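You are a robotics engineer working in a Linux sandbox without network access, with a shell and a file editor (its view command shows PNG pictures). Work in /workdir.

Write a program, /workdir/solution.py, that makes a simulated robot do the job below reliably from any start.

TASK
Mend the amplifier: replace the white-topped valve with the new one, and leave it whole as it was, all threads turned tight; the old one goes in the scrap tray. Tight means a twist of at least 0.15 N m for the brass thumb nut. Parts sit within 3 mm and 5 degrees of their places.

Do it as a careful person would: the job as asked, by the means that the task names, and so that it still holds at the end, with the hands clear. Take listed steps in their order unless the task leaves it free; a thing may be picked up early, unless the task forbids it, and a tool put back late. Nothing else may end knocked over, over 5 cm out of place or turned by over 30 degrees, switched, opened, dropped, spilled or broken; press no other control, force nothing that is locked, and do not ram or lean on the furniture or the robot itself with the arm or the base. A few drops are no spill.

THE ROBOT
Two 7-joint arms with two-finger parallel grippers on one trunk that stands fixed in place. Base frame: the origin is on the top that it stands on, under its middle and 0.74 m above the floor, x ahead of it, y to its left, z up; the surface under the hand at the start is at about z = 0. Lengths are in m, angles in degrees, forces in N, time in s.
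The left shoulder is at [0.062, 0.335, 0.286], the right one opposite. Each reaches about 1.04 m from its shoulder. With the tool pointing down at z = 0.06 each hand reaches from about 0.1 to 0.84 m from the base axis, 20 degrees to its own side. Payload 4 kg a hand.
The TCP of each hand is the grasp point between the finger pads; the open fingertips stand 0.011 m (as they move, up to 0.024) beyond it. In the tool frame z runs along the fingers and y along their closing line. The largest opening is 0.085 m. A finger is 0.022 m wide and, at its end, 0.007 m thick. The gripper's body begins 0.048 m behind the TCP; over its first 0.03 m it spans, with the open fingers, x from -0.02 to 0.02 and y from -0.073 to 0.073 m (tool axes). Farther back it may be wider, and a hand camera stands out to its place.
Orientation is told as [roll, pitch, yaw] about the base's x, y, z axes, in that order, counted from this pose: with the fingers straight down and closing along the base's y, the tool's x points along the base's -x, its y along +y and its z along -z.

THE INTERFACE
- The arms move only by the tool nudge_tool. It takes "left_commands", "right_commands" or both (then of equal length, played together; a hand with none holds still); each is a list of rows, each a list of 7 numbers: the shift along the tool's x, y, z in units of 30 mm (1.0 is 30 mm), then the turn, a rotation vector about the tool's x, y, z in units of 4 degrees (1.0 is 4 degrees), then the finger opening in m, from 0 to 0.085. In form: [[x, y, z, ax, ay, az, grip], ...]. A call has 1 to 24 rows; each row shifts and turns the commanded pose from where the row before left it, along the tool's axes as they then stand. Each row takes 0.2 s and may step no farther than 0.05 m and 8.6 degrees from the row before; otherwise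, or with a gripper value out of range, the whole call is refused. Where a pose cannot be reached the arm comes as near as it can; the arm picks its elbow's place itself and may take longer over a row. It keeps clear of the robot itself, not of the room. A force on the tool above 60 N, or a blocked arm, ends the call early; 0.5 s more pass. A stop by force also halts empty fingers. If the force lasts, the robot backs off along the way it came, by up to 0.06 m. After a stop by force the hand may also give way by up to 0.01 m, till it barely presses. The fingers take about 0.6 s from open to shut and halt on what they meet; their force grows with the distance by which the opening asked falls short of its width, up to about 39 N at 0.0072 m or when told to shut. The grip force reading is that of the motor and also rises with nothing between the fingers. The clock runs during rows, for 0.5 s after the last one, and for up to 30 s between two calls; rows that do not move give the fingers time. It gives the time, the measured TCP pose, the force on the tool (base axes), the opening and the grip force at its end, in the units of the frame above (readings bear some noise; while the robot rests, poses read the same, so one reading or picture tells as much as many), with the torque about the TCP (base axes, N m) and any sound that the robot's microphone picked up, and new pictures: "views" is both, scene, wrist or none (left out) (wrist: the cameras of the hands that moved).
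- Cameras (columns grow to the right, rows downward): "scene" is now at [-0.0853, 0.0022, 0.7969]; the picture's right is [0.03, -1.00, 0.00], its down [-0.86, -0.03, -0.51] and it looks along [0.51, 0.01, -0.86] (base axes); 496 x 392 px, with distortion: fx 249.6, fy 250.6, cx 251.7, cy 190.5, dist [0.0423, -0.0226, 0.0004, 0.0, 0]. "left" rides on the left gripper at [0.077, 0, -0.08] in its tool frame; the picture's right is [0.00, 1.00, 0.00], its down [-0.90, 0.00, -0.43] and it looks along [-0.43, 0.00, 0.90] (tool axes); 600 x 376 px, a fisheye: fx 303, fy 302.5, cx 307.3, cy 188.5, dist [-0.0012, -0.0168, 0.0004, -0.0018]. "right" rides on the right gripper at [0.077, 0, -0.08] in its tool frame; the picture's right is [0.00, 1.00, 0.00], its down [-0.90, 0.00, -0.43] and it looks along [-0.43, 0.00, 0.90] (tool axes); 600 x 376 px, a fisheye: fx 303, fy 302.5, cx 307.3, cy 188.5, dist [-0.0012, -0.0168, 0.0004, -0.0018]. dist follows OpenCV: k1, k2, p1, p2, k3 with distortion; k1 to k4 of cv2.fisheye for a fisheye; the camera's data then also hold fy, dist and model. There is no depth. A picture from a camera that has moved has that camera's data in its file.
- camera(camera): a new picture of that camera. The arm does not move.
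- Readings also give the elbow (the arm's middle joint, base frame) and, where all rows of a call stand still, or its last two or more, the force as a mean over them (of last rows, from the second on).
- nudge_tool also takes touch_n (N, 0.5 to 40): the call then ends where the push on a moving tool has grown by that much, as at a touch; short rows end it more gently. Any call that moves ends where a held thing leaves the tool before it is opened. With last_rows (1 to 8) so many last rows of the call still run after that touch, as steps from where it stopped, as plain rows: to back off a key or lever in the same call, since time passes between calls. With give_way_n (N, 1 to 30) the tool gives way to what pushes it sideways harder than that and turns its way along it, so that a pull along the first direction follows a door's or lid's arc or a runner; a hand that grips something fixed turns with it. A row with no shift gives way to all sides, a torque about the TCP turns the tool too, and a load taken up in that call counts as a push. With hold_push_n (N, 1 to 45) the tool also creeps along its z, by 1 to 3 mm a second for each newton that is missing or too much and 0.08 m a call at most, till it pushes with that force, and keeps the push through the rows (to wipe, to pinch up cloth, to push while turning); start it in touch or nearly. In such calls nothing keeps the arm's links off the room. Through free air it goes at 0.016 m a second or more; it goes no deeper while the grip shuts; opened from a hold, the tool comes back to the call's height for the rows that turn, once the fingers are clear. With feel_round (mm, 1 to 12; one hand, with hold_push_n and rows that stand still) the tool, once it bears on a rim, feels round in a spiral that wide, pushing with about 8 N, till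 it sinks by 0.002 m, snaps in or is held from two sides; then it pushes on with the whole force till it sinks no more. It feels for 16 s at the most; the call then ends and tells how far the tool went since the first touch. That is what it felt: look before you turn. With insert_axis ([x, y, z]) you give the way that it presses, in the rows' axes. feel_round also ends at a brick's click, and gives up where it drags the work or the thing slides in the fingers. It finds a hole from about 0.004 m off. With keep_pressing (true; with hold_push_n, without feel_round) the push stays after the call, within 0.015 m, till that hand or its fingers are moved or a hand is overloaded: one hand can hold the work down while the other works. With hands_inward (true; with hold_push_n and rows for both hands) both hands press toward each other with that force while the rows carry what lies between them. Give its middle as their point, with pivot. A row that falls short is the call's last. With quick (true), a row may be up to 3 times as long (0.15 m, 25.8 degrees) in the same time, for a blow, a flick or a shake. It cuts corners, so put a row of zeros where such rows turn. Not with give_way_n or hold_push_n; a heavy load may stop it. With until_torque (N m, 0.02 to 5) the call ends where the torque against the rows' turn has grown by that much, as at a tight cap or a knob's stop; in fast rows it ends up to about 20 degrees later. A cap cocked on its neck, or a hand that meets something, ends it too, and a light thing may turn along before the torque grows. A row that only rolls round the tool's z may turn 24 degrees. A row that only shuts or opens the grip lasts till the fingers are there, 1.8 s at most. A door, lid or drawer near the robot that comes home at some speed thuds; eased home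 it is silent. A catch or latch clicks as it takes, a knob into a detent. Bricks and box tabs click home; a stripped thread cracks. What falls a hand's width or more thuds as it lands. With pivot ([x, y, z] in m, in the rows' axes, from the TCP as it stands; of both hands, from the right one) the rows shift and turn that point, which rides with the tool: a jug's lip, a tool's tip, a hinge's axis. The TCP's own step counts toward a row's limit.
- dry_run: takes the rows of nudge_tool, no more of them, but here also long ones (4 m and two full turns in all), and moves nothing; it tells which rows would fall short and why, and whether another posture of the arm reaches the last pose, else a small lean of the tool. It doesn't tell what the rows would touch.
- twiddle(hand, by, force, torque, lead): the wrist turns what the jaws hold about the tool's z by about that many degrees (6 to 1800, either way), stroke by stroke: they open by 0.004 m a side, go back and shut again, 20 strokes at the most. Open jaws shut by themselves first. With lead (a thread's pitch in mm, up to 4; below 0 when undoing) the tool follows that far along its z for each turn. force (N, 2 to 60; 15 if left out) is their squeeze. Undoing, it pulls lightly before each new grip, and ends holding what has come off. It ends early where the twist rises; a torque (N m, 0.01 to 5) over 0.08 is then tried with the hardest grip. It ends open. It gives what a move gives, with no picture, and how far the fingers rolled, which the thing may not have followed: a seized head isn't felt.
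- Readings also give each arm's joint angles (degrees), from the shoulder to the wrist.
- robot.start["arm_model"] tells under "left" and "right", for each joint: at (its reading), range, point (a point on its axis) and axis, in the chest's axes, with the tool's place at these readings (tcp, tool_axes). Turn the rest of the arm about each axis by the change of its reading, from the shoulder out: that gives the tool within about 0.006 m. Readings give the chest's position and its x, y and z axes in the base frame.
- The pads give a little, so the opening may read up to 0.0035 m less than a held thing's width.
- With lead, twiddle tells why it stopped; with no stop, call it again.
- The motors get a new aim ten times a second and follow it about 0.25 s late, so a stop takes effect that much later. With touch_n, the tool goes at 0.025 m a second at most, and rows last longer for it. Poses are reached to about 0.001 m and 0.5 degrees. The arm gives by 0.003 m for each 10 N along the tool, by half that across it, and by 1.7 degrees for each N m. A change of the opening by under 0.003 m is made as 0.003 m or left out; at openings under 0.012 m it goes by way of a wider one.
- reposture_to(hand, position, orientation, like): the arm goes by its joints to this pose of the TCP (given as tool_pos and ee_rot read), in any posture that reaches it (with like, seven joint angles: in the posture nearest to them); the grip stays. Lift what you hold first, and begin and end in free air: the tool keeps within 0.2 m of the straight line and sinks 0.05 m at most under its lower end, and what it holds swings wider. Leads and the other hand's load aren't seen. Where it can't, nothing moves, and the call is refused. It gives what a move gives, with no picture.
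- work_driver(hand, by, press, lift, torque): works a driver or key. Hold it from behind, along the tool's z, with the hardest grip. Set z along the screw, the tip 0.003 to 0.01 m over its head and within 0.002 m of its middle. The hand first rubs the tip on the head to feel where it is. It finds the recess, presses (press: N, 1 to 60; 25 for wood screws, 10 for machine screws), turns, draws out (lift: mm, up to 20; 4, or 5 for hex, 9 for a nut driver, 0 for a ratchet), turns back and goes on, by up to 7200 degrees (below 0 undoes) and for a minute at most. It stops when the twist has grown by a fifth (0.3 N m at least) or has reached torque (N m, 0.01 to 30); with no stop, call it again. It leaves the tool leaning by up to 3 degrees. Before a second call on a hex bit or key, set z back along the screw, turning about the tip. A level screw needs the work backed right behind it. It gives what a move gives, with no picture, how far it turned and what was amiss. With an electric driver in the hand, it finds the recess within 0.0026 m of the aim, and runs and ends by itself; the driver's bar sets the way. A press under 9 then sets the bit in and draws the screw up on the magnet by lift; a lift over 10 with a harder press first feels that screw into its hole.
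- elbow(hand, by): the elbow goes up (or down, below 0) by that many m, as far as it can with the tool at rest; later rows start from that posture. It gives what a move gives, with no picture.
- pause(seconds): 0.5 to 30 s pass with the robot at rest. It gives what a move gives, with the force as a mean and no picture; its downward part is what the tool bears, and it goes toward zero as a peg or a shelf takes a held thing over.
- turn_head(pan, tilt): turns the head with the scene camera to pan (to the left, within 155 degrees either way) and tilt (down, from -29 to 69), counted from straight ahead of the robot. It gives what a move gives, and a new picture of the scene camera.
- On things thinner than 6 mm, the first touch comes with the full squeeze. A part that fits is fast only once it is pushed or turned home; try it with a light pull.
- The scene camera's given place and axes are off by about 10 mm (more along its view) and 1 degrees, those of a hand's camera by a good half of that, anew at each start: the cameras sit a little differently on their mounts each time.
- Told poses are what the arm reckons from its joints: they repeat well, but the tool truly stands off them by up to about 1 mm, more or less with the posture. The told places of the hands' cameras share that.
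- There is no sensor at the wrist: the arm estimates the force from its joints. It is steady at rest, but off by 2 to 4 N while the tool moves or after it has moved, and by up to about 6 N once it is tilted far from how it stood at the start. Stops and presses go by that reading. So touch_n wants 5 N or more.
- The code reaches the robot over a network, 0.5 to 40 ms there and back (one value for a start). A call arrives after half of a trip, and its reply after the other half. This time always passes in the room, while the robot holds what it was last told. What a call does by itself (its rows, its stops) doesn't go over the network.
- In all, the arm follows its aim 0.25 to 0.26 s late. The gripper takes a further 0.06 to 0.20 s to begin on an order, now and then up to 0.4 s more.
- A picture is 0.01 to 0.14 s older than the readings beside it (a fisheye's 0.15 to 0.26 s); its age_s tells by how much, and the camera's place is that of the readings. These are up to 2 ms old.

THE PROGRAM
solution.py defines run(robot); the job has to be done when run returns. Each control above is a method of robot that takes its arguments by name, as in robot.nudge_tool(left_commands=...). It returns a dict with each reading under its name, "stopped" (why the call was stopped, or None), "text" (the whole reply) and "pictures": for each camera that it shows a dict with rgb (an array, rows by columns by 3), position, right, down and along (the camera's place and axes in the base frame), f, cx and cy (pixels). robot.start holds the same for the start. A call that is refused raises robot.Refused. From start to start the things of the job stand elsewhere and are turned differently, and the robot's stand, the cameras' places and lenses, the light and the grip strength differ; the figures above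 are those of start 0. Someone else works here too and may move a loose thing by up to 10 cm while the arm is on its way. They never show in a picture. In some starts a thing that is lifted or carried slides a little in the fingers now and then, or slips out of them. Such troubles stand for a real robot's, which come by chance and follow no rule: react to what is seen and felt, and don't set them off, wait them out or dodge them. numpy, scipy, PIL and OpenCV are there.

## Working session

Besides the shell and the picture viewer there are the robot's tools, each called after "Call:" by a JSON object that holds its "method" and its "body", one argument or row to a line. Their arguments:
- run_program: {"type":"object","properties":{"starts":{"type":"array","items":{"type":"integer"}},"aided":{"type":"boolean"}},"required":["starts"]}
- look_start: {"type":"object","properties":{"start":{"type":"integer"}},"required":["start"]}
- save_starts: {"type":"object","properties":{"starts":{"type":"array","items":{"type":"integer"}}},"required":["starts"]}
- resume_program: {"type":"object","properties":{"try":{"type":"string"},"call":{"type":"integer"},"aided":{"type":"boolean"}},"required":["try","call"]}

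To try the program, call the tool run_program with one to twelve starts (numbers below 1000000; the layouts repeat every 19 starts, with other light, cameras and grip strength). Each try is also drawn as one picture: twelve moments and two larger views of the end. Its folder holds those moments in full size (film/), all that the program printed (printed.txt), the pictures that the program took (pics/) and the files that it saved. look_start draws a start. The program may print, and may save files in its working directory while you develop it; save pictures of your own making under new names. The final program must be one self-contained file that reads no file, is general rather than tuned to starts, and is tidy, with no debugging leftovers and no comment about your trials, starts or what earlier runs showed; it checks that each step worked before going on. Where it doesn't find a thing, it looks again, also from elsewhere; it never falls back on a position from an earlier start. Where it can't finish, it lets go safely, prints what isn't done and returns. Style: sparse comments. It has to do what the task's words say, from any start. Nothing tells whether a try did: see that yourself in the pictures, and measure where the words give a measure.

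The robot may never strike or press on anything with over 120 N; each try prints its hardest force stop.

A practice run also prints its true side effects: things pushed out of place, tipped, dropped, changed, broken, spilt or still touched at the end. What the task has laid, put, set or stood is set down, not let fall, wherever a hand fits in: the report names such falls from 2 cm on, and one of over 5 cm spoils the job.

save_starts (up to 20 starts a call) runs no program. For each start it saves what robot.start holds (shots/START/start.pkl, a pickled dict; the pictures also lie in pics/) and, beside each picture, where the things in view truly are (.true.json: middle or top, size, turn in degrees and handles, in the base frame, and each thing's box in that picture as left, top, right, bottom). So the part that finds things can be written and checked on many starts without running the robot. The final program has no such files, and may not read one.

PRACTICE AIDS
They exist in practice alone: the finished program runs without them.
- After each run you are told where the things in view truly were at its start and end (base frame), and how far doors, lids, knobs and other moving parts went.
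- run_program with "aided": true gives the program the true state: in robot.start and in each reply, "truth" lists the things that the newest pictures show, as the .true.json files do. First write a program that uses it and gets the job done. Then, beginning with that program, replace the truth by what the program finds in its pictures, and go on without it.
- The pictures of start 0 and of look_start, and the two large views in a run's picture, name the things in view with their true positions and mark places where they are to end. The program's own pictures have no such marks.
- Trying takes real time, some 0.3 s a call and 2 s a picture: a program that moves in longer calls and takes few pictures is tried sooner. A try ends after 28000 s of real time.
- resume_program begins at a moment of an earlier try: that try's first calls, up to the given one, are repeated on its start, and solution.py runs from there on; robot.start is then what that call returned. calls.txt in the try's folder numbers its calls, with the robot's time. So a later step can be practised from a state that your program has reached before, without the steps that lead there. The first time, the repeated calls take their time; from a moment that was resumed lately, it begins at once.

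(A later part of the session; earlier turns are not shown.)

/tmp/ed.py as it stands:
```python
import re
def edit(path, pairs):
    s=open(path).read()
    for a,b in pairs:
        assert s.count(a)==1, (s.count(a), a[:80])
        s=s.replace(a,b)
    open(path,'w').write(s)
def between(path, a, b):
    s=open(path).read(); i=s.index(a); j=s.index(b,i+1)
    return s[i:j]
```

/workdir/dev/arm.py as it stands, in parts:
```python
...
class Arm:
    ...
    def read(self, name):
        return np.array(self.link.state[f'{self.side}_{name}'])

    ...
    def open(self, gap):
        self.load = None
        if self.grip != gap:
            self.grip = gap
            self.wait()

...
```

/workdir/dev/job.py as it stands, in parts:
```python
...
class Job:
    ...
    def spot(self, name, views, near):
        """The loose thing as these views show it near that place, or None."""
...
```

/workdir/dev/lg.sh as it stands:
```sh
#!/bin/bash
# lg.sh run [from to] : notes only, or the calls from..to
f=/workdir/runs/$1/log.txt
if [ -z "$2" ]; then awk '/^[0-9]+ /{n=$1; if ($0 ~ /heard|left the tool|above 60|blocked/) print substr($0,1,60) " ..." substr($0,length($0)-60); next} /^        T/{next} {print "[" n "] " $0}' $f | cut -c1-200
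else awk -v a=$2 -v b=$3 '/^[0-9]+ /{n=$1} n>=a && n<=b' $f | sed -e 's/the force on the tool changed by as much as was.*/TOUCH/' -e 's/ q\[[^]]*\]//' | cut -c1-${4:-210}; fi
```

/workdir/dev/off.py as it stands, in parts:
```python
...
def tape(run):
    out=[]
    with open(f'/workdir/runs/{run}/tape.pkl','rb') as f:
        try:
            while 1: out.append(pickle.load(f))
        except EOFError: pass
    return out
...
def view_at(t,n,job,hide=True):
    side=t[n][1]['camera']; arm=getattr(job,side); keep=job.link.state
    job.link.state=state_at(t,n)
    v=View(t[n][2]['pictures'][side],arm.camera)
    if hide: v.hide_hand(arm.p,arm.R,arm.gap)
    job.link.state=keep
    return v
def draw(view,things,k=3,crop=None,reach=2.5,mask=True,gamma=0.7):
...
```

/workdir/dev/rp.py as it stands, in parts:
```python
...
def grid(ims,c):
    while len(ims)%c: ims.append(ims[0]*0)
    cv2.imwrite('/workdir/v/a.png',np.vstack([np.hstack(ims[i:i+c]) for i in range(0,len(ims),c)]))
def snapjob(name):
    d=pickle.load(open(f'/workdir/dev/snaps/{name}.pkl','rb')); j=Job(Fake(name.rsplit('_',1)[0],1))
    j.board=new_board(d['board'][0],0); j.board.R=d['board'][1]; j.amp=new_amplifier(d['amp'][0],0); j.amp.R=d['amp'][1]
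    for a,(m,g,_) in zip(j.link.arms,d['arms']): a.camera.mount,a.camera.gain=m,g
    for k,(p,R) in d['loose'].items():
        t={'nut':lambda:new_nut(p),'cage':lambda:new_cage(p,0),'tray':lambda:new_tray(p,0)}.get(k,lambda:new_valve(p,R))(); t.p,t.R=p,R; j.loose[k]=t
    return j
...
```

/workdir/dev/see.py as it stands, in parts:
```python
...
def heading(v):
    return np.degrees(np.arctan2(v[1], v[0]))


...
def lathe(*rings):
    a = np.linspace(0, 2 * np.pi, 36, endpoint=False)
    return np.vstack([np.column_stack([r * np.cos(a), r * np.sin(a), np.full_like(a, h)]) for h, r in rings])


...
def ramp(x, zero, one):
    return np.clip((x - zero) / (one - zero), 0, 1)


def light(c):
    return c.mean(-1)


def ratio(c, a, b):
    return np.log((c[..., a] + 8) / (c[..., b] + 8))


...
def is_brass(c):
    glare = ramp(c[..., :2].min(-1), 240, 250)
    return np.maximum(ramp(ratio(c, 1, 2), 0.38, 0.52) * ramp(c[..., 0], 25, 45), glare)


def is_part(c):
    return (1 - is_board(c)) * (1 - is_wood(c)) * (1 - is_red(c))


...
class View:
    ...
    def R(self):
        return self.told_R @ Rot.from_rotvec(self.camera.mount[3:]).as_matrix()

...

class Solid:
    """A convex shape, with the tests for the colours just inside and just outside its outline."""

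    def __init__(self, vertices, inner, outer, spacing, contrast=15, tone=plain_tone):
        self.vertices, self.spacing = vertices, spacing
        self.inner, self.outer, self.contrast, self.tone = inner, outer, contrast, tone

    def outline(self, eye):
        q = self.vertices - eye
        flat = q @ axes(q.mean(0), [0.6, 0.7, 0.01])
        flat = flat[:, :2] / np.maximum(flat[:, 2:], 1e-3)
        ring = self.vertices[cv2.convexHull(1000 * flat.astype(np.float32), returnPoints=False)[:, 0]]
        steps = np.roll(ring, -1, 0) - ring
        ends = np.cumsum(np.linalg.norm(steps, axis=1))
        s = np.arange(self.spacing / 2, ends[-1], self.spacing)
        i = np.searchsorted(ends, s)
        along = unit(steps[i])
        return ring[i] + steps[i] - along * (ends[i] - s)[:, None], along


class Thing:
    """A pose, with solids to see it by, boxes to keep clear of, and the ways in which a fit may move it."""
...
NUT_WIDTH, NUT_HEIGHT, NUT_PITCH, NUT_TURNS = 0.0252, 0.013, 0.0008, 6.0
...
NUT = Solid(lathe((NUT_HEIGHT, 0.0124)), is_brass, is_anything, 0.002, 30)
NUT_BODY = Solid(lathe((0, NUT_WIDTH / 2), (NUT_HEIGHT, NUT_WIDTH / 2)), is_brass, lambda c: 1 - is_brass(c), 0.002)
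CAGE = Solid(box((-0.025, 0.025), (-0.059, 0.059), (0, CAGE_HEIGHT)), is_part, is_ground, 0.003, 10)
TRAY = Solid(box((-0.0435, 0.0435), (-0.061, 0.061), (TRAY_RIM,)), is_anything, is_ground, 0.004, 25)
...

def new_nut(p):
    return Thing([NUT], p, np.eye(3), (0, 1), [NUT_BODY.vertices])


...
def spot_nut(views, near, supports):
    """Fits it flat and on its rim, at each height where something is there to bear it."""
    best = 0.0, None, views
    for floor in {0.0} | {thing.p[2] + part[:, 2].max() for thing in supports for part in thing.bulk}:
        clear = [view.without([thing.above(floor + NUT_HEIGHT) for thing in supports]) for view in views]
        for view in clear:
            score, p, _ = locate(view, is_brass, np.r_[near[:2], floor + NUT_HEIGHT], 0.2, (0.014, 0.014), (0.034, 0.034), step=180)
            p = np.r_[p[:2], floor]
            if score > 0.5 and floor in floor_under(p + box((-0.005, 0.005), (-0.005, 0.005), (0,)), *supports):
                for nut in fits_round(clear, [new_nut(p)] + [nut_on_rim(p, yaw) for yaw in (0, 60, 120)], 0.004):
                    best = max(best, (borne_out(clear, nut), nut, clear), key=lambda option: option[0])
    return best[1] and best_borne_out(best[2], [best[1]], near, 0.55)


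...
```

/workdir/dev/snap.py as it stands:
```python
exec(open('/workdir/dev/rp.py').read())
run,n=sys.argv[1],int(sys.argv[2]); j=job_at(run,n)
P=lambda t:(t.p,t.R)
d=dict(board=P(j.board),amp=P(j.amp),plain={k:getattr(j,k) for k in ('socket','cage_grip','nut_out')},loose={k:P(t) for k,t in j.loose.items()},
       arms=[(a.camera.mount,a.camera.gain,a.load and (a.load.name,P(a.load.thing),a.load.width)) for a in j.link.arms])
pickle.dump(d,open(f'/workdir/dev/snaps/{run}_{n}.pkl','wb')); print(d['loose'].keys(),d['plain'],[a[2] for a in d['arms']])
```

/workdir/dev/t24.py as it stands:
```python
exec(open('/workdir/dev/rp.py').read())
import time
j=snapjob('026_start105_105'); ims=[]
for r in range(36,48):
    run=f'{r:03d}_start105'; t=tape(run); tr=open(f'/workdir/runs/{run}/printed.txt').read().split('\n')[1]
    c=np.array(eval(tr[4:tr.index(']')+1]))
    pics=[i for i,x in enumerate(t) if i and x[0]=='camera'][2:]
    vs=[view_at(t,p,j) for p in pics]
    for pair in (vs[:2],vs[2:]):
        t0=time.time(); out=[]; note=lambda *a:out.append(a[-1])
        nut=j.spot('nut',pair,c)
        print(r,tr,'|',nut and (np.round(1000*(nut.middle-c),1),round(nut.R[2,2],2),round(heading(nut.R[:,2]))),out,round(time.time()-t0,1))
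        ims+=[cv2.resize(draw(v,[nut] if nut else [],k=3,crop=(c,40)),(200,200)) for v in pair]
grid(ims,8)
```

View /workdir/v/a.png

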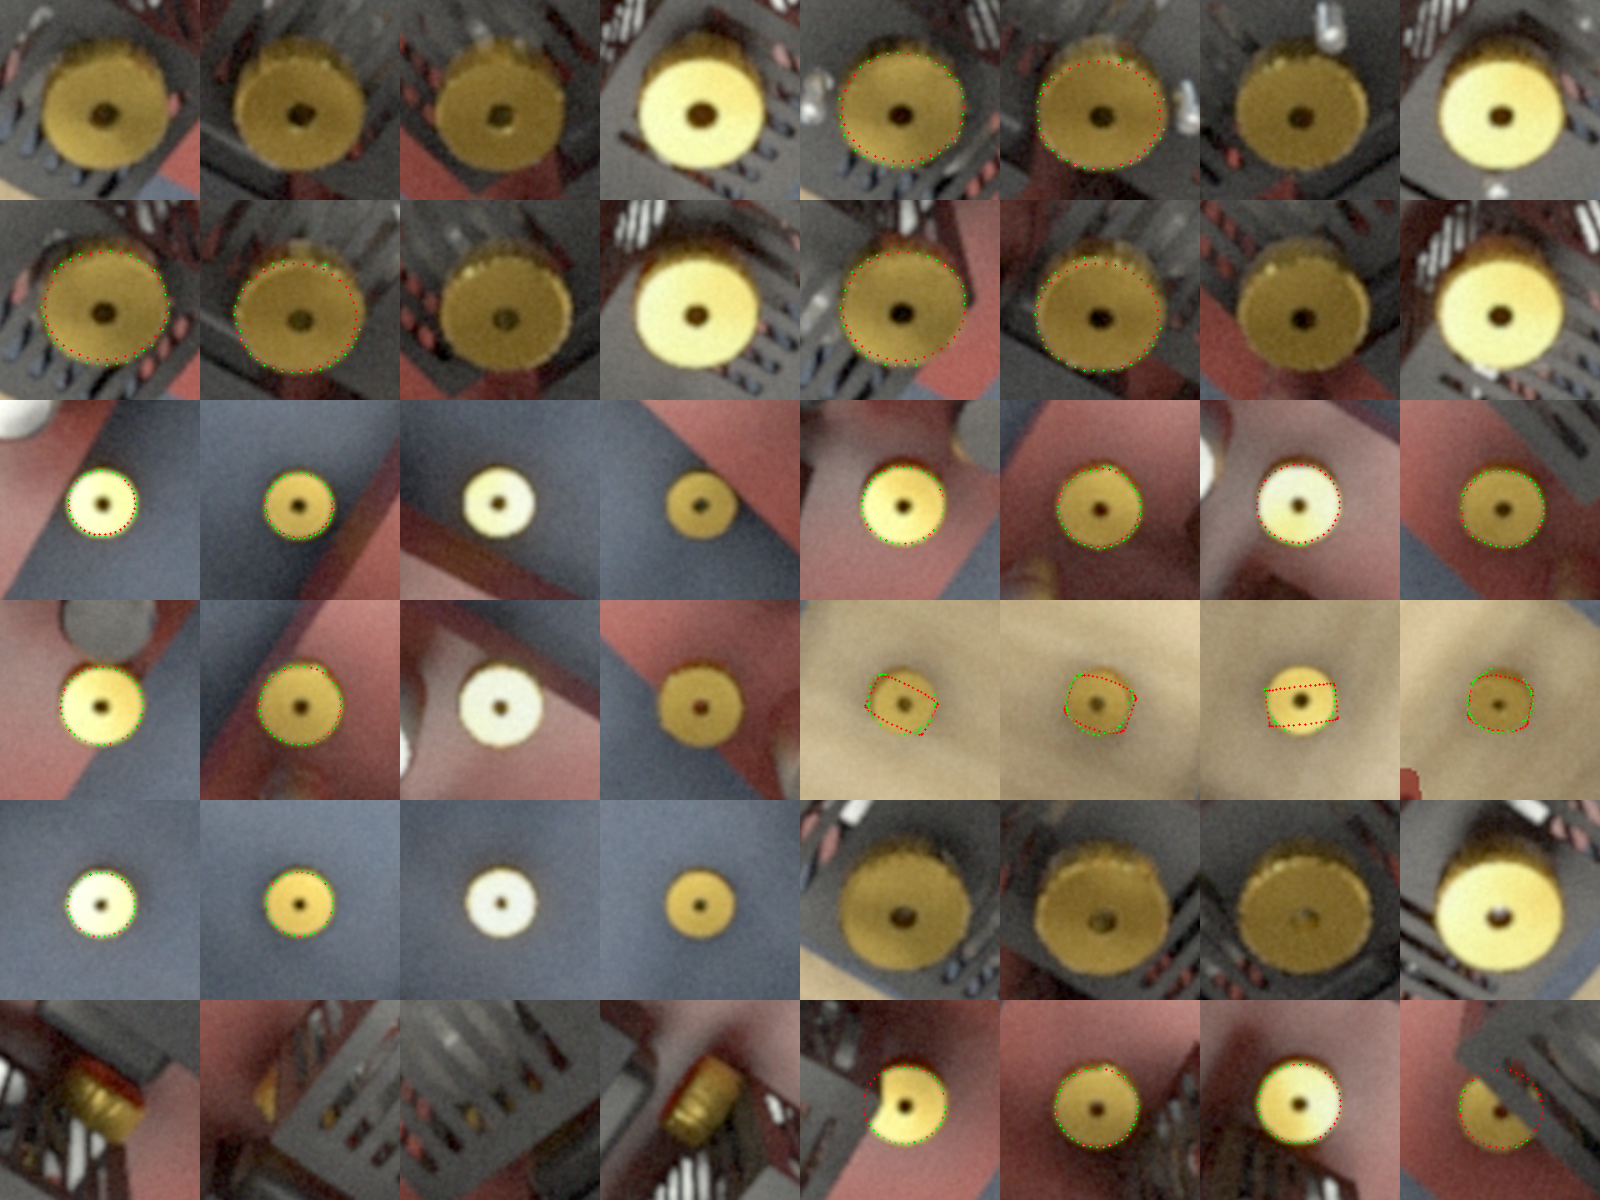

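```bash
cd /workdir; cat > /tmp/e2.py <<'EOF'
exec(open('/tmp/ed.py').read())
edit('/workdir/dev/see.py',[
('''def is_part(c):''','''def is_brass_or_white(c):
    return np.maximum(is_brass(c), ramp(light(c), 200, 220))


def is_part(c):'''),
('''class Solid:''','''def brass_tone(c):
    return np.stack([light(c), 60 * ratio(c, 1, 2)], -1)


class Solid:'''),
('''NUT_BODY = Solid(lathe((0, NUT_WIDTH / 2), (NUT_HEIGHT, NUT_WIDTH / 2)), is_brass, lambda c: 1 - is_brass(c), 0.002)
''','''NUT_FACE = Solid(NUT.vertices, is_brass_or_white, is_anything, 0.002, 8, brass_tone)
NUT_BODY = Solid(lathe((0, 0.0124), (NUT_HEIGHT, 0.0124)), is_brass_or_white, lambda c: 1 - is_brass(c), 0.002, 8, brass_tone)
'''),
('''def new_nut(p):
    return Thing([NUT], p,''','''def new_nut(p, solid=NUT):
    return Thing([solid], p,'''),
('[new_nut(p)] + [nut_on_rim','[new_nut(p, NUT_FACE)] + [nut_on_rim'),
])
EOF
python /tmp/e2.py; python dev/snap.py 026_start103 107 2>&1 | tail -1; dev/lg.sh 026_start103 100 150 150 | grep -v '^ *T' | cut -c1-150 | head -70; python dev/t24.py
```

```text
dict_keys(['tray', 'new valve', 'nut']) {'socket': None, 'cage_grip': None, 'nut_out': 6.0} [None, None]
100 219.4 unscrew.take.shut.wait L1  [271.6,39.9,176.0] [-0.1,0.1,-6.2] F[0.3,-0.5,-0.4] g25.6 
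101 220.9 remove_nut.take_nut.unscrew L1  [271.6,39.9,176.0] [-0.2,0.1,-6.2] F[0.9,-1.3,-3.8] g25.6 
102 226.2 take_nut.unscrew.stroke.spin L23  [271.2,40.2,177.6] [0.0,0.1,-102.0] F[-1.5,-0.9,-1.6] g25.6 
103 229.2 remove_nut.take_nut.unscrew.feel L9 {'touch_n': 7} [271.7,40.0,184.6] [0.0,0.1,-102.1] F[-0.6,0.1,-1.4] g25.6 
104 230.6 take_nut.unscrew.back_off.move L4  [271.6,40.5,205.1] [0.0,0.1,-102.1] F[-0.5,-0.7,-2.6] g25.6 
105 231.3 touch_down.cross.rise.move L1  [271.3,40.3,209.1] [0.0,0.1,-102.1] F[0.3,-0.2,-1.8] g25.6 
106 234.6 set_down.touch_down.cross.travel L18  [329.2,-105.8,209.8] [-0.4,0.0,153.2] F[-0.8,0.3,-0.7] g0.0 heard: thud | stopped in row 14 (left hand
107 235.9 recover L4  [328.9,-106.0,260.1] [-0.3,0.1,153.3] F[-0.8,-0.4,-1.4] g0.0 
108 237.0 recover.open.wait L1  [329.0,-106.1,259.9] [-0.3,0.1,153.3] F[-0.8,-0.2,-1.3] g44.4 
109 238.3 free_spot.look_round.cross.travel L4  [371.5,-159.4,239.8] [0.0,0.0,122.3] F[-0.9,0.4,0.4] g44.4 
110 239.4 free_spot.look_round.look.picture R {'seconds': 0.5} [213.7,-272.2,775.2] [-48.8,-29.1,87.0] F[-2.9,0.5,-2.3] g85.3 
111  free_spot.look_round.look.picture L 
112 242.3 sight_amplifier.look_round.cross.travel L12  [271.5,39.6,210.5] [0.1,0.0,-144.2] F[0.5,-1.0,0.9] g44.4 
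113 243.4 sight_amplifier.look_round.look.picture R {'seconds': 0.5} [213.7,-272.1,775.2] [-48.8,-29.1,87.0] F[-2.9,0.4,-2.2] g85.3 
114  sight_amplifier.look_round.look.picture L 
115 248.7 sight_amplifier.look_round.cross.travel L24  [271.5,39.7,210.3] [-0.1,-0.2,35.5] F[-0.3,-0.2,-0.2] g44.4 
116 249.8 sight_amplifier.look_round.look.picture R {'seconds': 0.5} [213.7,-272.2,775.2] [-48.8,-29.1,87.0] F[-2.8,0.4,-2.1] g85.3 
117  sight_amplifier.look_round.look.picture L 
best [0.3003 0.0403 0.0325 0.2086] [0.3  0.3  0.3  0.3  0.3  0.29]
amp [0.2718 0.0402 0.    ] 0.20967831194200542 [0.39 0.22]
nut [0.2718 0.0402 0.1498] 0 0.0
118 251.9 search.look_round.cross.travel L4  [329.1,-106.7,210.0] [0.4,-0.1,31.3] F[-0.7,-0.8,0.5] g44.4 
119 253.0 search.look_round.look.picture R {'seconds': 0.5} [213.6,-272.3,775.2] [-48.8,-29.1,87.0] F[-2.7,0.3,-2.4] g85.3 
120  search.look_round.look.picture L 
121 258.5 search.look_round.cross.travel L24  [328.9,-105.5,209.8] [0.0,-0.2,-148.4] F[-0.8,-0.7,-0.2] g44.4 
122 259.5 search.look_round.look.picture R {'seconds': 0.5} [213.7,-272.2,775.2] [-48.8,-29.1,87.0] F[-2.6,0.4,-2.3] g85.3 
123  search.look_round.look.picture L 
best [ 0.3251 -0.0964  0.0155  0.    ] [0.22 0.22 0.22 0.22 0.22 0.21]
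124 261.0 search.look_round.cross.travel L2  [366.0,-159.7,210.2] [-0.2,-0.1,-148.1] F[-1.1,0.0,-0.7] g44.4 
125 262.0 search.look_round.look.picture R {'seconds': 0.5} [213.6,-272.2,775.2] [-48.8,-29.1,87.0] F[-3.0,0.0,-2.5] g85.3 
126  search.look_round.look.picture L 
127 267.4 search.look_round.cross.travel L24  [366.1,-159.2,210.2] [-0.2,-0.1,31.6] F[-0.5,-1.1,-0.2] g44.4 
128 268.4 search.look_round.look.picture R {'seconds': 0.5} [213.7,-272.2,775.2] [-48.8,-29.1,87.0] F[-2.8,0.0,-2.5] g85.3 
129  search.look_round.look.picture L 
best [ 0.3277 -0.1003  0.0155  0.    ] [0.27 0.26 0.24 0.2  0.2  0.18]
130 270.5 search.look_round.cross.travel L4  [235.5,-159.7,209.9] [-0.2,0.1,19.4] F[0.4,-0.1,-0.8] g44.4 
131 271.5 search.look_round.look.picture R {'seconds': 0.5} [213.6,-272.2,775.2] [-48.8,-29.1,87.0] F[-2.9,-0.1,-2.5] g85.3 
132  search.look_round.look.picture L 
133 276.9 search.look_round.cross.travel L24  [236.0,-160.2,210.3] [0.0,-0.2,-160.3] F[-0.2,0.1,-1.4] g44.4 
134 277.9 search.look_round.look.picture R {'seconds': 0.5} [213.6,-272.2,775.2] [-48.8,-29.1,87.0] F[-3.0,0.1,-2.5] g85.3 
135  search.look_round.look.picture L 
best [ 0.3292 -0.1019  0.0155  0.    ] [0.37 0.37 0.36 0.29 0.27 0.27]
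136 279.6 search.look_round.cross.travel L3  [329.6,-101.8,210.4] [-0.1,-0.3,-148.1] F[-1.1,-1.2,-1.7] g44.4 
137 280.6 search.look_round.look.picture R {'seconds': 0.5} [213.8,-272.2,775.2] [-48.8,-29.1,87.0] F[-3.1,0.0,-2.4] g85.3 
138  search.look_round.look.picture L 
139 286.0 search.look_round.cross.travel L24  [329.0,-102.0,210.3] [-0.3,-0.1,31.6] F[-0.8,0.5,-0.3] g44.4 
140 287.0 search.look_round.look.picture R {'seconds': 0.5} [213.7,-272.2,775.2] [-48.8,-29.1,87.0] F[-2.9,-0.1,-2.6] g85.3 
141  search.look_round.look.picture L 
best [ 0.327  -0.1032  0.0155  0.    ] [0.26 0.24 0.24 0.23 0.22 0.18]
142 289.6 search.look_round.cross.travel L4  [296.5,40.1,209.5] [0.1,-0.1,38.8] F[0.1,0.4,0.3] g44.4 
143 290.6 search.look_round.look.picture R {'seconds': 0.5} [213.7,-272.2,775.2] [-48.8,-29.1,87.0] F[-2.7,-0.2,-2.8] g85.3 
144  search.look_round.look.picture L 
145 296.8 search.look_round.cross.travel L24  [295.4,39.8,210.4] [0.1,0.0,-141.3] F[0.0,0.5,-0.8] g44.4 
146 297.8 search.look_round.look.picture R {'seconds': 0.5} [213.7,-272.2,775.2] [-48.8,-29.1,87.0] F[-2.7,-0.2,-2.7] g85.3 
147  search.look_round.look.picture L 
best [ 0.3291 -0.1     0.0155  0.    ] [0.42 0.42 0.42]
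148 299.8 search.look_round.cross.travel L4  [328.1,-101.1,210.1] [0.1,0.1,-148.3] F[0.0,-0.7,1.0] g44.4 
149 300.8 search.look_round.look.picture R {'seconds': 0.5} [213.6,-272.2,775.2] [-48.8,-29.1,87.0] F[-2.6,0.2,-2.6] g85.3 
150  search.look_round.look.picture L 
36 nut [0.279, 0.004, 0.152] -102.0 180 | (array([ 0.2, -1.2, -0.5]), np.float64(1.0), 0) [array([0.77])] 1.2
36 nut [0.279, 0.004, 0.152] -102.0 180 | (array([-0.3,  0.4, -0.5]), np.float64(1.0), 0) [array([0.82])] 1.1
37 nut [0.281, 0.025, 0.152] 91.0 0 | (array([-0.1, -0.6, -0.5]), np.float64(1.0), 0) [array([0.67])] 1.1
37 nut [0.281, 0.025, 0.152] 91.0 0 | (array([-0.6,  0.3, -0.5]), np.float64(1.0), 0) [array([0.89])] 1.1
38 nut [0.282, 0.009, 0.152] 109.0 0 | (array([ 1.1, -0.4, -0.5]), np.float64(1.0), 0) [array([0.76])] 1.1
38 nut [0.282, 0.009, 0.152] 109.0 0 | (array([ 0.4,  0.9, -0.5]), np.float64(1.0), 0) [array([0.91])] 1.1
39 nut [0.289, -0.003, 0.152] 102.0 0 | (array([ 1.2,  0.9, -0.5]), np.float64(1.0), 0) [array([0.81])] 1.4
39 nut [0.289, -0.003, 0.152] 102.0 0 | (array([-0.3,  0.6, -0.5]), np.float64(1.0), 0) [array([0.9])] 1.4
40 nut [0.308, -0.094, 0.016] -89.0 180 | (array([ 0.8, -0.1, -0.5]), np.float64(1.0), 0) [array([1.])] 1.1
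40 nut [0.308, -0.094, 0.016] -89.0 180 | (array([ 0.7, -0.1, -0.5]), np.float64(1.0), 0) [array([1.])] 0.8
41 nut [0.302, -0.046, 0.072] 79.0 0 | (array([ 0.8, -0.3, -0.5]), np.float64(1.0), 0) [array([1.])] 1.1
41 nut [0.302, -0.046, 0.072] 79.0 0 | (array([ 0.8, -0.1, -0.5]), np.float64(1.0), 0) [array([0.97])] 1.1
42 nut [0.312, -0.066, 0.072] 66.0 0 | (array([ 0.1, -0.3, -0.5]), np.float64(1.0), 0) [array([1.01])] 1.3
42 nut [0.312, -0.066, 0.072] 66.0 0 | (array([-0.1, -0.1, -0.5]), np.float64(1.0), 0) [array([1.])] 0.8
43 nut [0.326, -0.289, 0.007] -149.0 180 | (array([-0.1, -0.2, -0.5]), np.float64(1.0), 0) [array([0.97])] 1.0
43 nut [0.326, -0.289, 0.007] -149.0 180 | (array([-0.1, -0.1, -0.5]), np.float64(1.0), 0) [array([0.96])] 1.0
44 nut [0.345, -0.139, 0.016] 30.0 0 | (array([ 0.1, -0.4, -0.5]), np.float64(1.0), 0) [array([1.])] 1.3
44 nut [0.345, -0.139, 0.016] 30.0 0 | (array([ 0.1, -0.4, -0.5]), np.float64(1.0), 0) [array([1.])] 0.7
45 nut [0.271, 0.04, 0.156] 124.0 0 | (array([0.3, 0.2, 1.6]), np.float64(0.0), 67) [array([0.63])] 1.5
45 nut [0.271, 0.04, 0.156] 124.0 0 | (array([-1.3,  2.6, -4.5]), np.float64(1.0), 0) [array([0.72])] 1.3
46 nut [0.302, -0.005, 0.078] 89.0 90 | (array([-2.9, -0.8, -0.4]), np.float64(0.0), 3) [array([0.75])] 1.0
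46 nut [0.302, -0.005, 0.078] 89.0 90 | (array([-1.6, -0.4, -0.4]), np.float64(0.0), 2) [array([0.6])] 0.7
47 nut [0.278, -0.035, 0.072] 73.0 0 | (array([ 1. , -0.8, -0.5]), np.float64(1.0), 0) [array([1.])] 1.3
47 nut [0.278, -0.035, 0.072] 73.0 0 | (array([ 0.7, -0.5, -0.5]), np.float64(1.0), 0) [array([0.95])] 1.3
```

View /workdir/v/a.png

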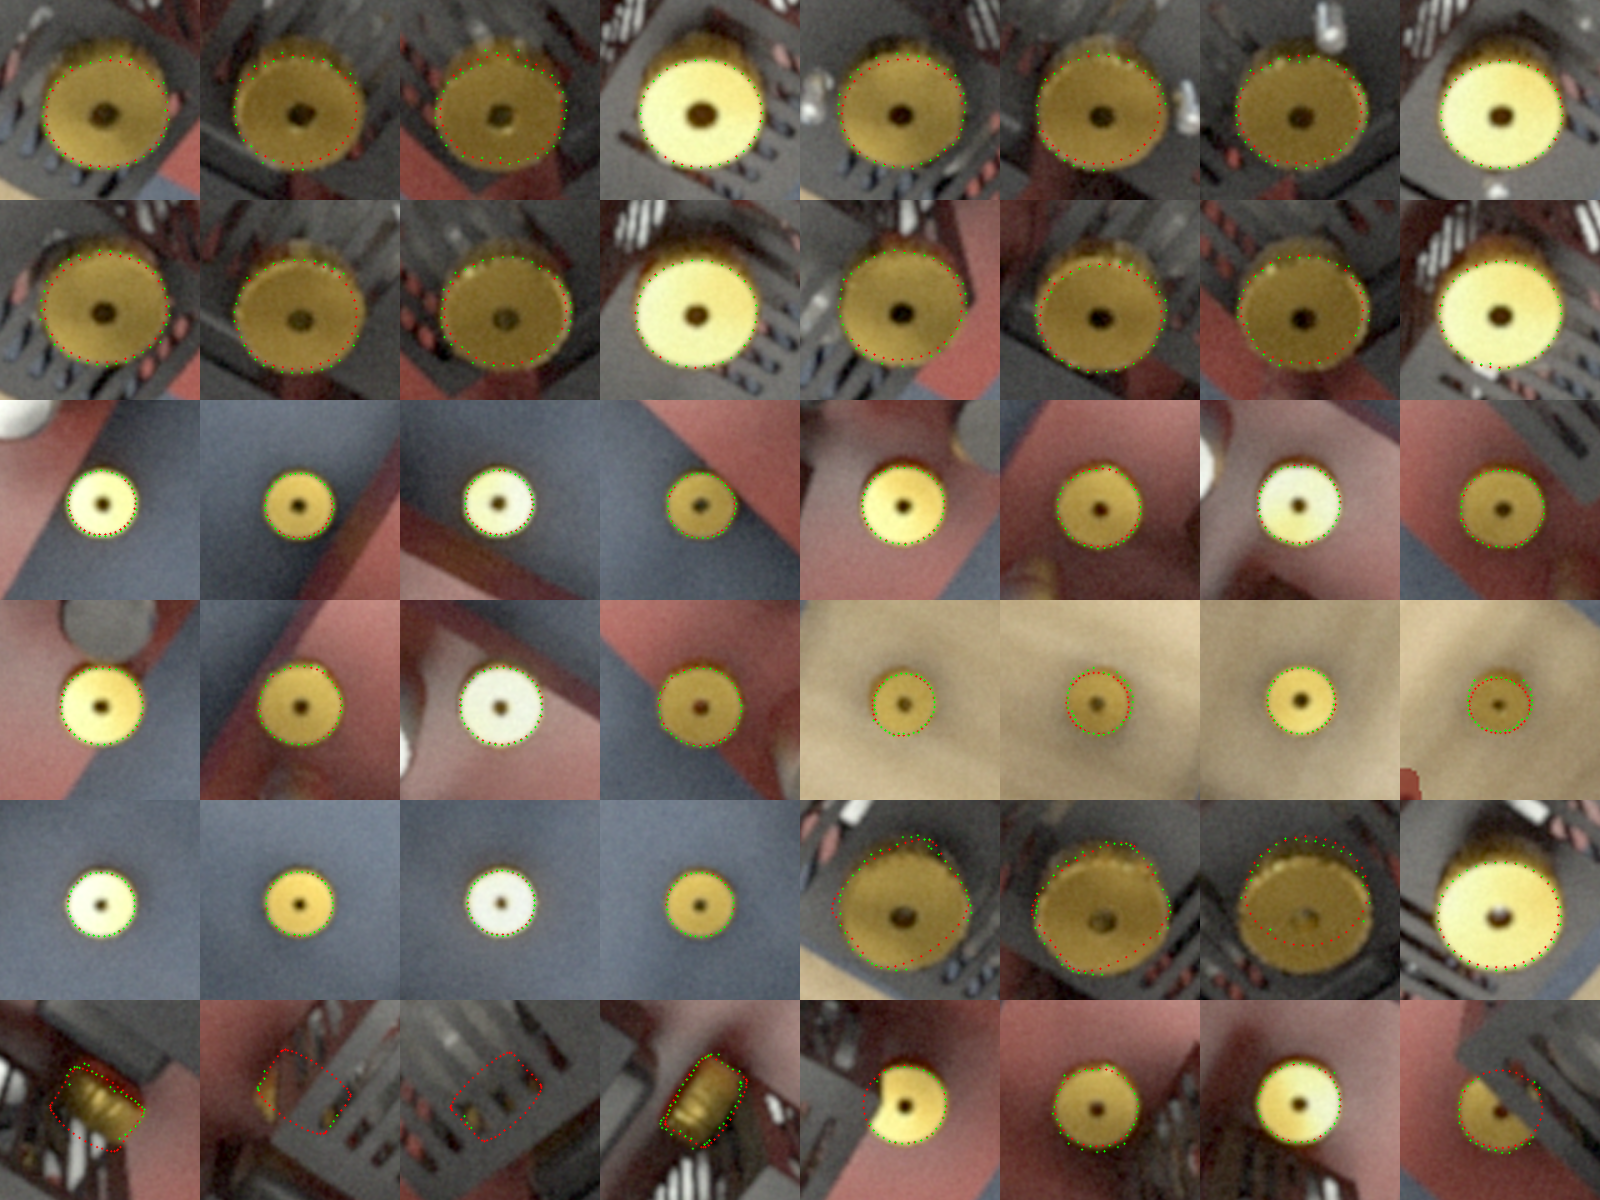

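```bash
cd /workdir; grep -n 'T .*nut' runs/026_start103/log.txt | tail -3; cat > dev/t25.py <<'EOF'
exec(open('/workdir/dev/rp.py').read())
import time
j=snapjob('026_start103_107'); ims=[]; t=tape('026_start103'); c=np.array([0.327,-0.100,0.0215])
for a,b,near in ((120,123,(.329,-.106)),(126,129,(.366,-.16)),(132,135,(.236,-.16)),(138,141,(.329,-.102)),(144,147,(.296,.04)),(114,117,(.27,.04))):
    pair=[view_at(t,p,j) for p in (a,b)]
    t0=time.time(); out=[]; note=lambda *a:out.append(a[-1])
    nut=j.spot('nut',pair,np.r_[near,0])
    print(a,'|',nut and (np.round(1000*(nut.middle-c),1),round(nut.R[2,2],2),round(heading(nut.R[:,2]))),out,round(time.time()-t0,1))
    ims+=[cv2.resize(draw(v,[nut] if nut else [],k=4,crop=(c,30)),(240,240)) for v in pair]
grid(ims,6)
EOF
python dev/t25.py
```

```text
141:        T brass thumb nut [272,41,186] 130.0 0
143:        T brass thumb nut [271,41,190] 130.0 0
145:        T brass thumb nut [327,-100,22] 6.0 90
120 | (array([0.1, 0.2, 0.1]), np.float64(0.0), 102) [array([0.69])] 1.0
126 | (array([-0.3,  0.7,  0.1]), np.float64(0.0), 102) [array([0.66])] 1.0
132 | (array([1.3, 1.5, 0.1]), np.float64(0.0), 101) [array([0.7])] 1.0
138 | (array([0.6, 0.6, 0.1]), np.float64(0.0), 98) [array([0.62])] 1.3
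144 | (array([ 2.1, -0.5, -6. ]), np.float64(1.0), 0) [array([0.56])] 0.7
114 | (array([ 2. , -0.1,  0.1]), np.float64(0.0), 113) [array([0.73])] 0.7
```

View /workdir/v/a.png

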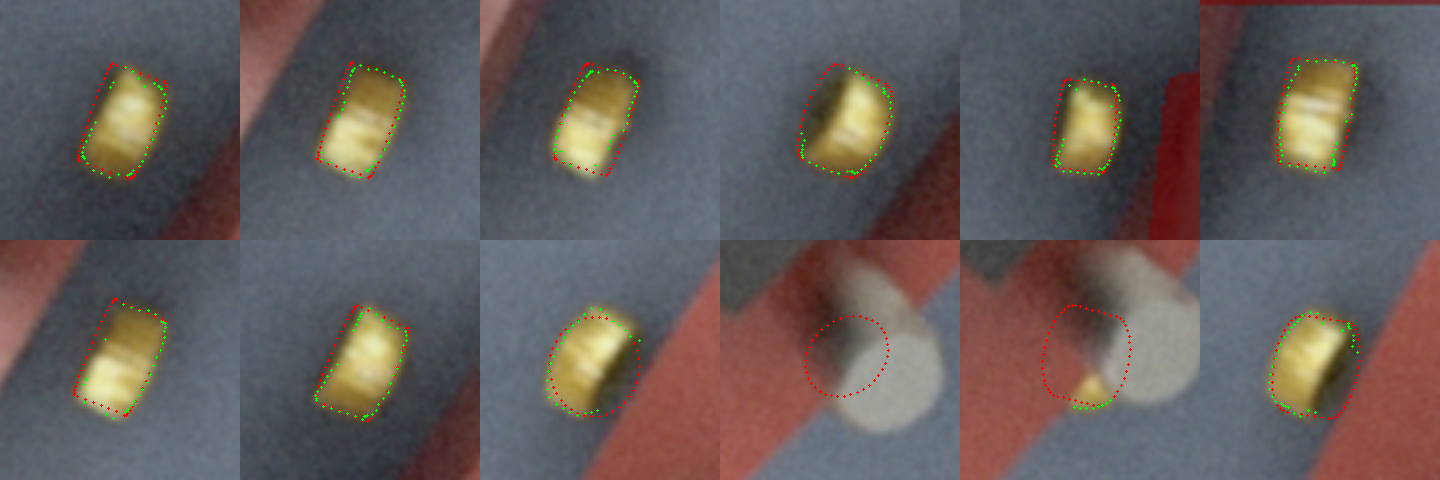

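```bash
cd /workdir; grep -h -A1 'twiddle\|torque' runs/026_start10[4-6]/log.txt | grep -v '^--' | sed -e 's/ q\[[^]]*\]//' | cut -c1-330 | tail -40; echo; for r in 027 028 029; do grep -h "'by'" runs/${r}_start108/log.txt | sed -e 's/ q\[[^]]*\]//' | cut -c1-300|tail -8; echo; done
```

```text
398 746.9 refit_nut.stroke.spin L23 {'until_torque': 0.15} [220.7,-10.3,175.5] [0.2,0.0,166.8] F[-0.3,0.2,0.0] g24.8 stopped in row 9 (left hand): the torque grew by the amount asked; the commanded pose is now the measured one
        T brass thumb nut [221,-10,156] 47.0 0
402 786.7 refit_nut L {'by': 540, 'force': 30, 'torque': 0.28, 'lead': 0.8} [220.5,-10.1,175.2] [0.1,-0.3,-65.5] F[-1.1,-0.6,-1.0] g38.4 fingers rolled: 540.0 | strokes: 4
        T brass thumb nut [221,-10,154] -132.0 0
403 832.4 refit_nut L {'by': 540, 'force': 30, 'torque': 0.28, 'lead': 0.8} [220.8,-9.9,175.1] [-0.6,-0.5,-66.0] F[-0.5,-1.0,-0.2] g38.4 fingers rolled: 540.0 | strokes: 4
        T brass thumb nut [221,-10,153] 51.0 0
404 877.5 refit_nut L {'by': 540, 'force': 30, 'torque': 0.28, 'lead': 0.8} [220.9,-9.8,174.6] [-0.9,-0.5,-66.2] F[-1.2,-0.7,0.5] g38.4 fingers rolled: 540.0 | strokes: 4
        T brass thumb nut [221,-10,152] -127.0 0
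405 904.9 refit_nut L {'by': 540, 'force': 30, 'torque': 0.28, 'lead': 0.8} [221.1,-10.1,174.3] [-0.9,-0.5,-56.9] F[1.2,0.8,0.2] g38.4 fingers rolled: 192.0 | strokes: 3 | stopped: the twist at the wrist rose to the torque asked for
        T brass thumb nut [221,-10,151] 3.0 0
406 916.4 refit_nut L {'by': 540, 'force': 30, 'torque': 0.28, 'lead': 0.8} [221.0,-10.2,174.2] [-0.6,-0.5,-61.4] F[-0.1,0.6,-1.1] g38.4 fingers rolled: 2.0 | strokes: 2 | stopped: the twist at the wrist rose to the torque asked for
        T brass thumb nut [221,-10,151] -1.0 0
392 725.0 refit_nut.stroke.spin L23 {'until_torque': 0.15} [271.1,40.1,175.4] [0.2,-0.2,144.9] F[-0.1,-0.2,0.3] g25.6 stopped in row 12 (left hand): the torque grew by the amount asked; the commanded pose is now the measured one
        T brass thumb nut [271,40,155] 109.0 0
396 764.3 refit_nut L {'by': 540, 'force': 30, 'torque': 0.28, 'lead': 0.8} [271.2,39.4,173.5] [0.3,0.3,-54.1] F[0.9,-0.6,0.0] g38.7 fingers rolled: 540.0 | strokes: 4
        T brass thumb nut [271,40,154] -71.0 0
397 809.9 refit_nut L {'by': 540, 'force': 30, 'torque': 0.28, 'lead': 0.8} [271.2,39.6,172.7] [0.6,0.1,-54.4] F[0.4,-0.8,-1.5] g38.7 fingers rolled: 540.0 | strokes: 4
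        T brass thumb nut [271,40,153] 109.0 0
398 856.5 refit_nut L {'by': 540, 'force': 30, 'torque': 0.28, 'lead': 0.8} [270.8,39.3,171.6] [1.1,0.3,-54.3] F[-0.3,-1.0,-0.2] g38.7 fingers rolled: 540.0 | strokes: 4
        T black valve cage [271,40,105] -90.0 0
399 883.4 refit_nut L {'by': 540, 'force': 30, 'torque': 0.28, 'lead': 0.8} [270.4,39.8,171.6] [0.6,-0.1,-20.1] F[0.4,0.1,-0.3] g39.0 fingers rolled: 192.0 | strokes: 3 | stopped: the twist at the wrist rose to the torque asked for
        T brass thumb nut [271,40,151] 99.0 0
400 895.6 refit_nut L {'by': 540, 'force': 30, 'torque': 0.28, 'lead': 0.8} [270.7,40.2,171.4] [0.1,0.0,-29.6] F[-0.6,-0.1,-0.2] g38.4 fingers rolled: 1.0 | strokes: 2 | stopped: the twist at the wrist rose to the torque asked for
        T brass thumb nut [271,40,151] 93.0 0
375 690.5 refit_nut.stroke.spin L23 {'until_torque': 0.15} [270.8,-59.8,175.6] [0.1,0.1,-14.3] F[-4.0,-1.4,1.6] g25.1 
        T brass thumb nut [271,-60,155] -132.0 0
380 703.9 refit_nut.stroke.spin L23 {'until_torque': 0.15} [270.9,-59.9,174.3] [-0.1,0.1,-14.4] F[-6.3,2.1,3.8] g25.7 
        T brass thumb nut [271,-60,155] -37.0 0
385 717.4 refit_nut.stroke.spin L23 {'until_torque': 0.15} [271.6,-60.1,174.4] [0.1,-0.2,-14.3] F[-2.9,0.0,4.3] g25.7 
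        T brass thumb nut [271,-60,154] 58.0 0
390 726.6 refit_nut.stroke.spin L23 {'until_torque': 0.15} [272.0,-59.3,173.6] [-0.2,0.0,-135.3] F[-1.2,2.5,2.6] g25.7 stopped in row 4 (left hand): the torque grew by the amount asked; the commanded pose is now the measured one
        T brass thumb nut [271,-60,154] 33.0 0
394 767.4 refit_nut L {'by': 540, 'force': 30, 'torque': 0.28, 'lead': 0.8} [271.3,-59.5,174.5] [-0.7,0.0,-61.6] F[-0.1,0.3,2.4] g38.1 fingers rolled: 540.0 | strokes: 4
        T brass thumb nut [271,-60,153] -150.0 0
395 812.9 refit_nut L {'by': 540, 'force': 30, 'torque': 0.28, 'lead': 0.8} [271.7,-59.9,173.4] [-0.7,-0.1,-62.2] F[-2.1,-1.4,1.8] g38.1 fingers rolled: 540.0 | strokes: 4
        T brass thumb nut [271,-60,151] 29.0 0
396 835.0 refit_nut L {'by': 540, 'force': 30, 'torque': 0.28, 'lead': 0.8} [271.8,-60.3,173.1] [0.7,0.4,97.7] F[0.0,-0.6,2.6] g38.1 fingers rolled: 17.0 | strokes: 2 | stopped: the twist at the wrist rose to the torque asked for
        T brass thumb nut [271,-60,151] 7.0 0
397 846.8 refit_nut L {'by': 540, 'force': 30, 'torque': 0.28, 'lead': 0.8} [271.6,-60.4,172.9] [0.4,0.3,92.2] F[-1.3,0.3,3.7] g38.1 fingers rolled: 2.0 | strokes: 2 | stopped: the twist at the wrist rose to the torque asked for
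        T brass thumb nut [271,-60,151] 3.0 0


97 1041.7 experiment L {'by': 60, 'force': 30, 'torque': 0.28, 'lead': 0.8} [270.4,-110.2,171.5] [0.0,-0.5,2.4] F[1.8,0.3,-2.4] g38.0 fingers rolled: 21.0 | strokes: 2 | stopped: the twist at the wrist rose to the torque asked for
99 1050.8 experiment L {'by': 60, 'force': 30, 'torque': 0.35, 'lead': 0.8} [271.2,-110.3,171.7] [0.4,-0.4,-57.6] F[0.7,-1.0,-0.8] g38.0 fingers rolled: 60.0 | strokes: 1
101 1067.0 experiment L {'by': 60, 'force': 30, 'torque': 0.45, 'lead': 0.8} [271.5,-110.7,171.4] [0.2,-0.2,-55.6] F[3.5,-0.9,-1.8] g38.0 fingers rolled: 60.0 | strokes: 2
103 1082.9 experiment L {'by': 60, 'force': 30, 'torque': 0.6, 'lead': 0.8} [271.3,-110.4,171.6] [0.1,-0.4,-54.4] F[0.8,-1.6,1.1] g38.0 fingers rolled: 60.0 | strokes: 2
```

```bash
cd /workdir; cat dev/e16.py; ls runs/026_start105; tail -5 runs/026_start105/printed.txt; dev/lg.sh 048_start105 1 60 200 | tail -40
```

```text
def experiment(robot):
    job = Job(robot); arm = job.left; arm.grip = arm.gap
    def tq(tag):
        a = arm.read('wrist_torque')[2]
        r = job.link.call('pause', seconds=1.0)
        y = [(t['yaw'], t['centre']) for t in r['truth'] if 'nut' in t['name'] or 'valve amp' in t['name']]
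        note('   ', tag, a, arm.read('wrist_torque')[2], arm.read('ee_rot')[2], y, arm.read('gripper_force'))
    for rate, n in ((1, 12), (2, 10), (4, 6), (8, 4), (12, 4), (22, 3)):
        arm.shut(NUT_WIDTH); tq('shut')
        p, R = arm.aim_p, arm.aim_R
        s = arm.follow([(p, R @ rot(UP, rate * (k + 1))) for k in range(n)]); tq(f'{rate} {s}')
        arm.open(NUT_OPENING); arm.spin(-rate * n); tq('open')
calls.txt
film
film.png
log.txt
pics
printed.txt
solution.py
tape.pkl
refit_cage: the fingers met something beside the cage
Done.
        T brass thumb nut [271,40,152] 32.0 180
TROUBLE the nut does not go onto the stud
35 315.5 experiment.recover.feel L10 {'touch_n': 12} [271.2,40.1,202.8] [-0.1,-0.2,-102.3] F[0.3,-1.4,-3.4] g25.6 
        T brass thumb nut [271,40,182] 32.0 180
36 316.4 look_round.cross.rise.move L2  [272.1,40.2,245.9] [0.0,-0.2,-102.3] F[0.5,-1.3,-2.7] g25.6 
        T brass thumb nut [272,40,225] 32.0 180
37 320.5 free_spot.look_round.cross.travel L18  [371.6,-160.0,244.7] [0.0,-0.2,122.6] F[0.2,0.0,0.3] g25.6 
        T brass thumb nut [371,-159,224] -103.0 180
38 321.5 free_spot.look_round.look.picture R {'seconds': 0.5} [212.9,-272.5,775.6] [-45.0,-35.4,80.0] F[-0.2,-1.3,-1.2] g85.1 
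39  free_spot.look_round.look.picture L 
40 322.3 set_down.touch_down.cross.travel L1  [355.2,-160.5,211.1] [-0.1,0.0,121.2] F[0.7,-1.1,-1.0] g25.6 
        T brass thumb nut [355,-160,190] -104.0 180
41 323.6 set_down.touch_down.cross.travel L4  [355.1,-161.2,80.0] [0.0,-0.1,121.2] F[-0.1,-0.9,0.1] g25.6 
        T brass thumb nut [355,-160,59] -104.0 180
42 325.8 put_aside.set_down.touch_down.feel L8 {'touch_n': 7} [355.0,-160.0,40.7] [0.0,-0.2,121.2] F[-1.3,-0.6,0.5] g25.6 
        T brass thumb nut [355,-160,20] -104.0 180
43 327.7 put_aside.set_down.touch_down.feel L14 {'touch_n': 7} [355.0,-160.2,36.5] [0.0,-0.2,121.2] F[-0.5,0.6,1.1] g25.6 stopped in row 7 (left hand): TOUCH
        T brass thumb nut [355,-160,16] -104.0 180
44 329.2 put_aside.set_down.touch_down.feel L11 {'touch_n': 7} [354.9,-160.2,36.5] [0.0,-0.2,121.2] F[-0.5,0.3,0.8] g25.6 stopped in row 5 (left hand): TOUCH
45 330.1 put_aside.set_down.open.wait L1  [354.9,-160.1,36.4] [0.0,-0.2,121.2] F[-0.2,-0.2,0.1] g37.8 
46 331.4 put_aside.set_down.back_off.move L4  [354.8,-160.4,96.3] [0.0,-0.1,121.2] F[-0.1,-0.5,-1.0] g37.8 
47 332.9 look_round.cross.rise.move L5  [354.3,-160.2,210.3] [0.0,0.0,120.8] F[-0.3,-0.4,-1.6] g37.8 
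48 336.1 sight_amplifier.look_round.cross.travel L13  [272.4,40.8,209.5] [0.3,-0.3,-144.6] F[0.4,-2.7,-2.1] g37.8 
49 337.1 sight_amplifier.look_round.look.picture R {'seconds': 0.5} [213.0,-272.4,775.5] [-45.0,-35.4,80.0] F[-0.3,-1.3,-1.2] g85.1 
50  sight_amplifier.look_round.look.picture L 
51 342.5 sight_amplifier.look_round.cross.travel L24  [272.7,40.7,209.4] [-0.3,0.0,35.5] F[-0.3,-1.9,-2.1] g37.8 
52 343.5 sight_amplifier.look_round.look.picture R {'seconds': 0.5} [213.0,-272.4,775.6] [-45.0,-35.4,80.0] F[-0.2,-1.4,-1.2] g85.1 
53  sight_amplifier.look_round.look.picture L 
best [0.3005 0.0399 0.0325 0.0689] [0.3 0.3 0.3 0.3 0.3 0.3]
amp [0.272  0.0398 0.    ] 0.06827437580179241 [0.39 0.23]
nut [0.272  0.0398 0.1498] 0 0.0
54 346.3 search.look_round.cross.travel L6  [354.8,-159.2,209.9] [-0.1,0.1,30.4] F[-0.2,-0.6,-0.6] g37.8 
55 347.3 search.look_round.look.picture R {'seconds': 0.5} [212.9,-272.5,775.6] [-45.0,-35.4,80.0] F[-0.4,-1.3,-1.2] g85.1 
56  search.look_round.look.picture L 
57 352.7 search.look_round.cross.travel L24  [354.0,-159.1,210.1] [0.3,0.0,-149.5] F[-0.5,-2.2,-0.3] g37.8 
58 353.7 search.look_round.look.picture R {'seconds': 0.5} [213.0,-272.4,775.6] [-45.0,-35.4,80.0] F[-0.3,-1.3,-1.2] g85.1 
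59  search.look_round.look.picture L 
best [ 0.3551 -0.1598  0.0155  0.    ] [0.94 0.94 0.94 0.94 0.94 0.94]
found nut [ 0.3551 -0.1598  0.0155] 0.0 0.0 [ 0.3549 -0.1602  0.0155  0.    ]
60 357.2 pick_up.reach_for.cross.travel L12  [354.6,-159.3,210.1] [-0.2,0.2,120.3] F[0.4,-1.1,-0.9] g37.8 
```

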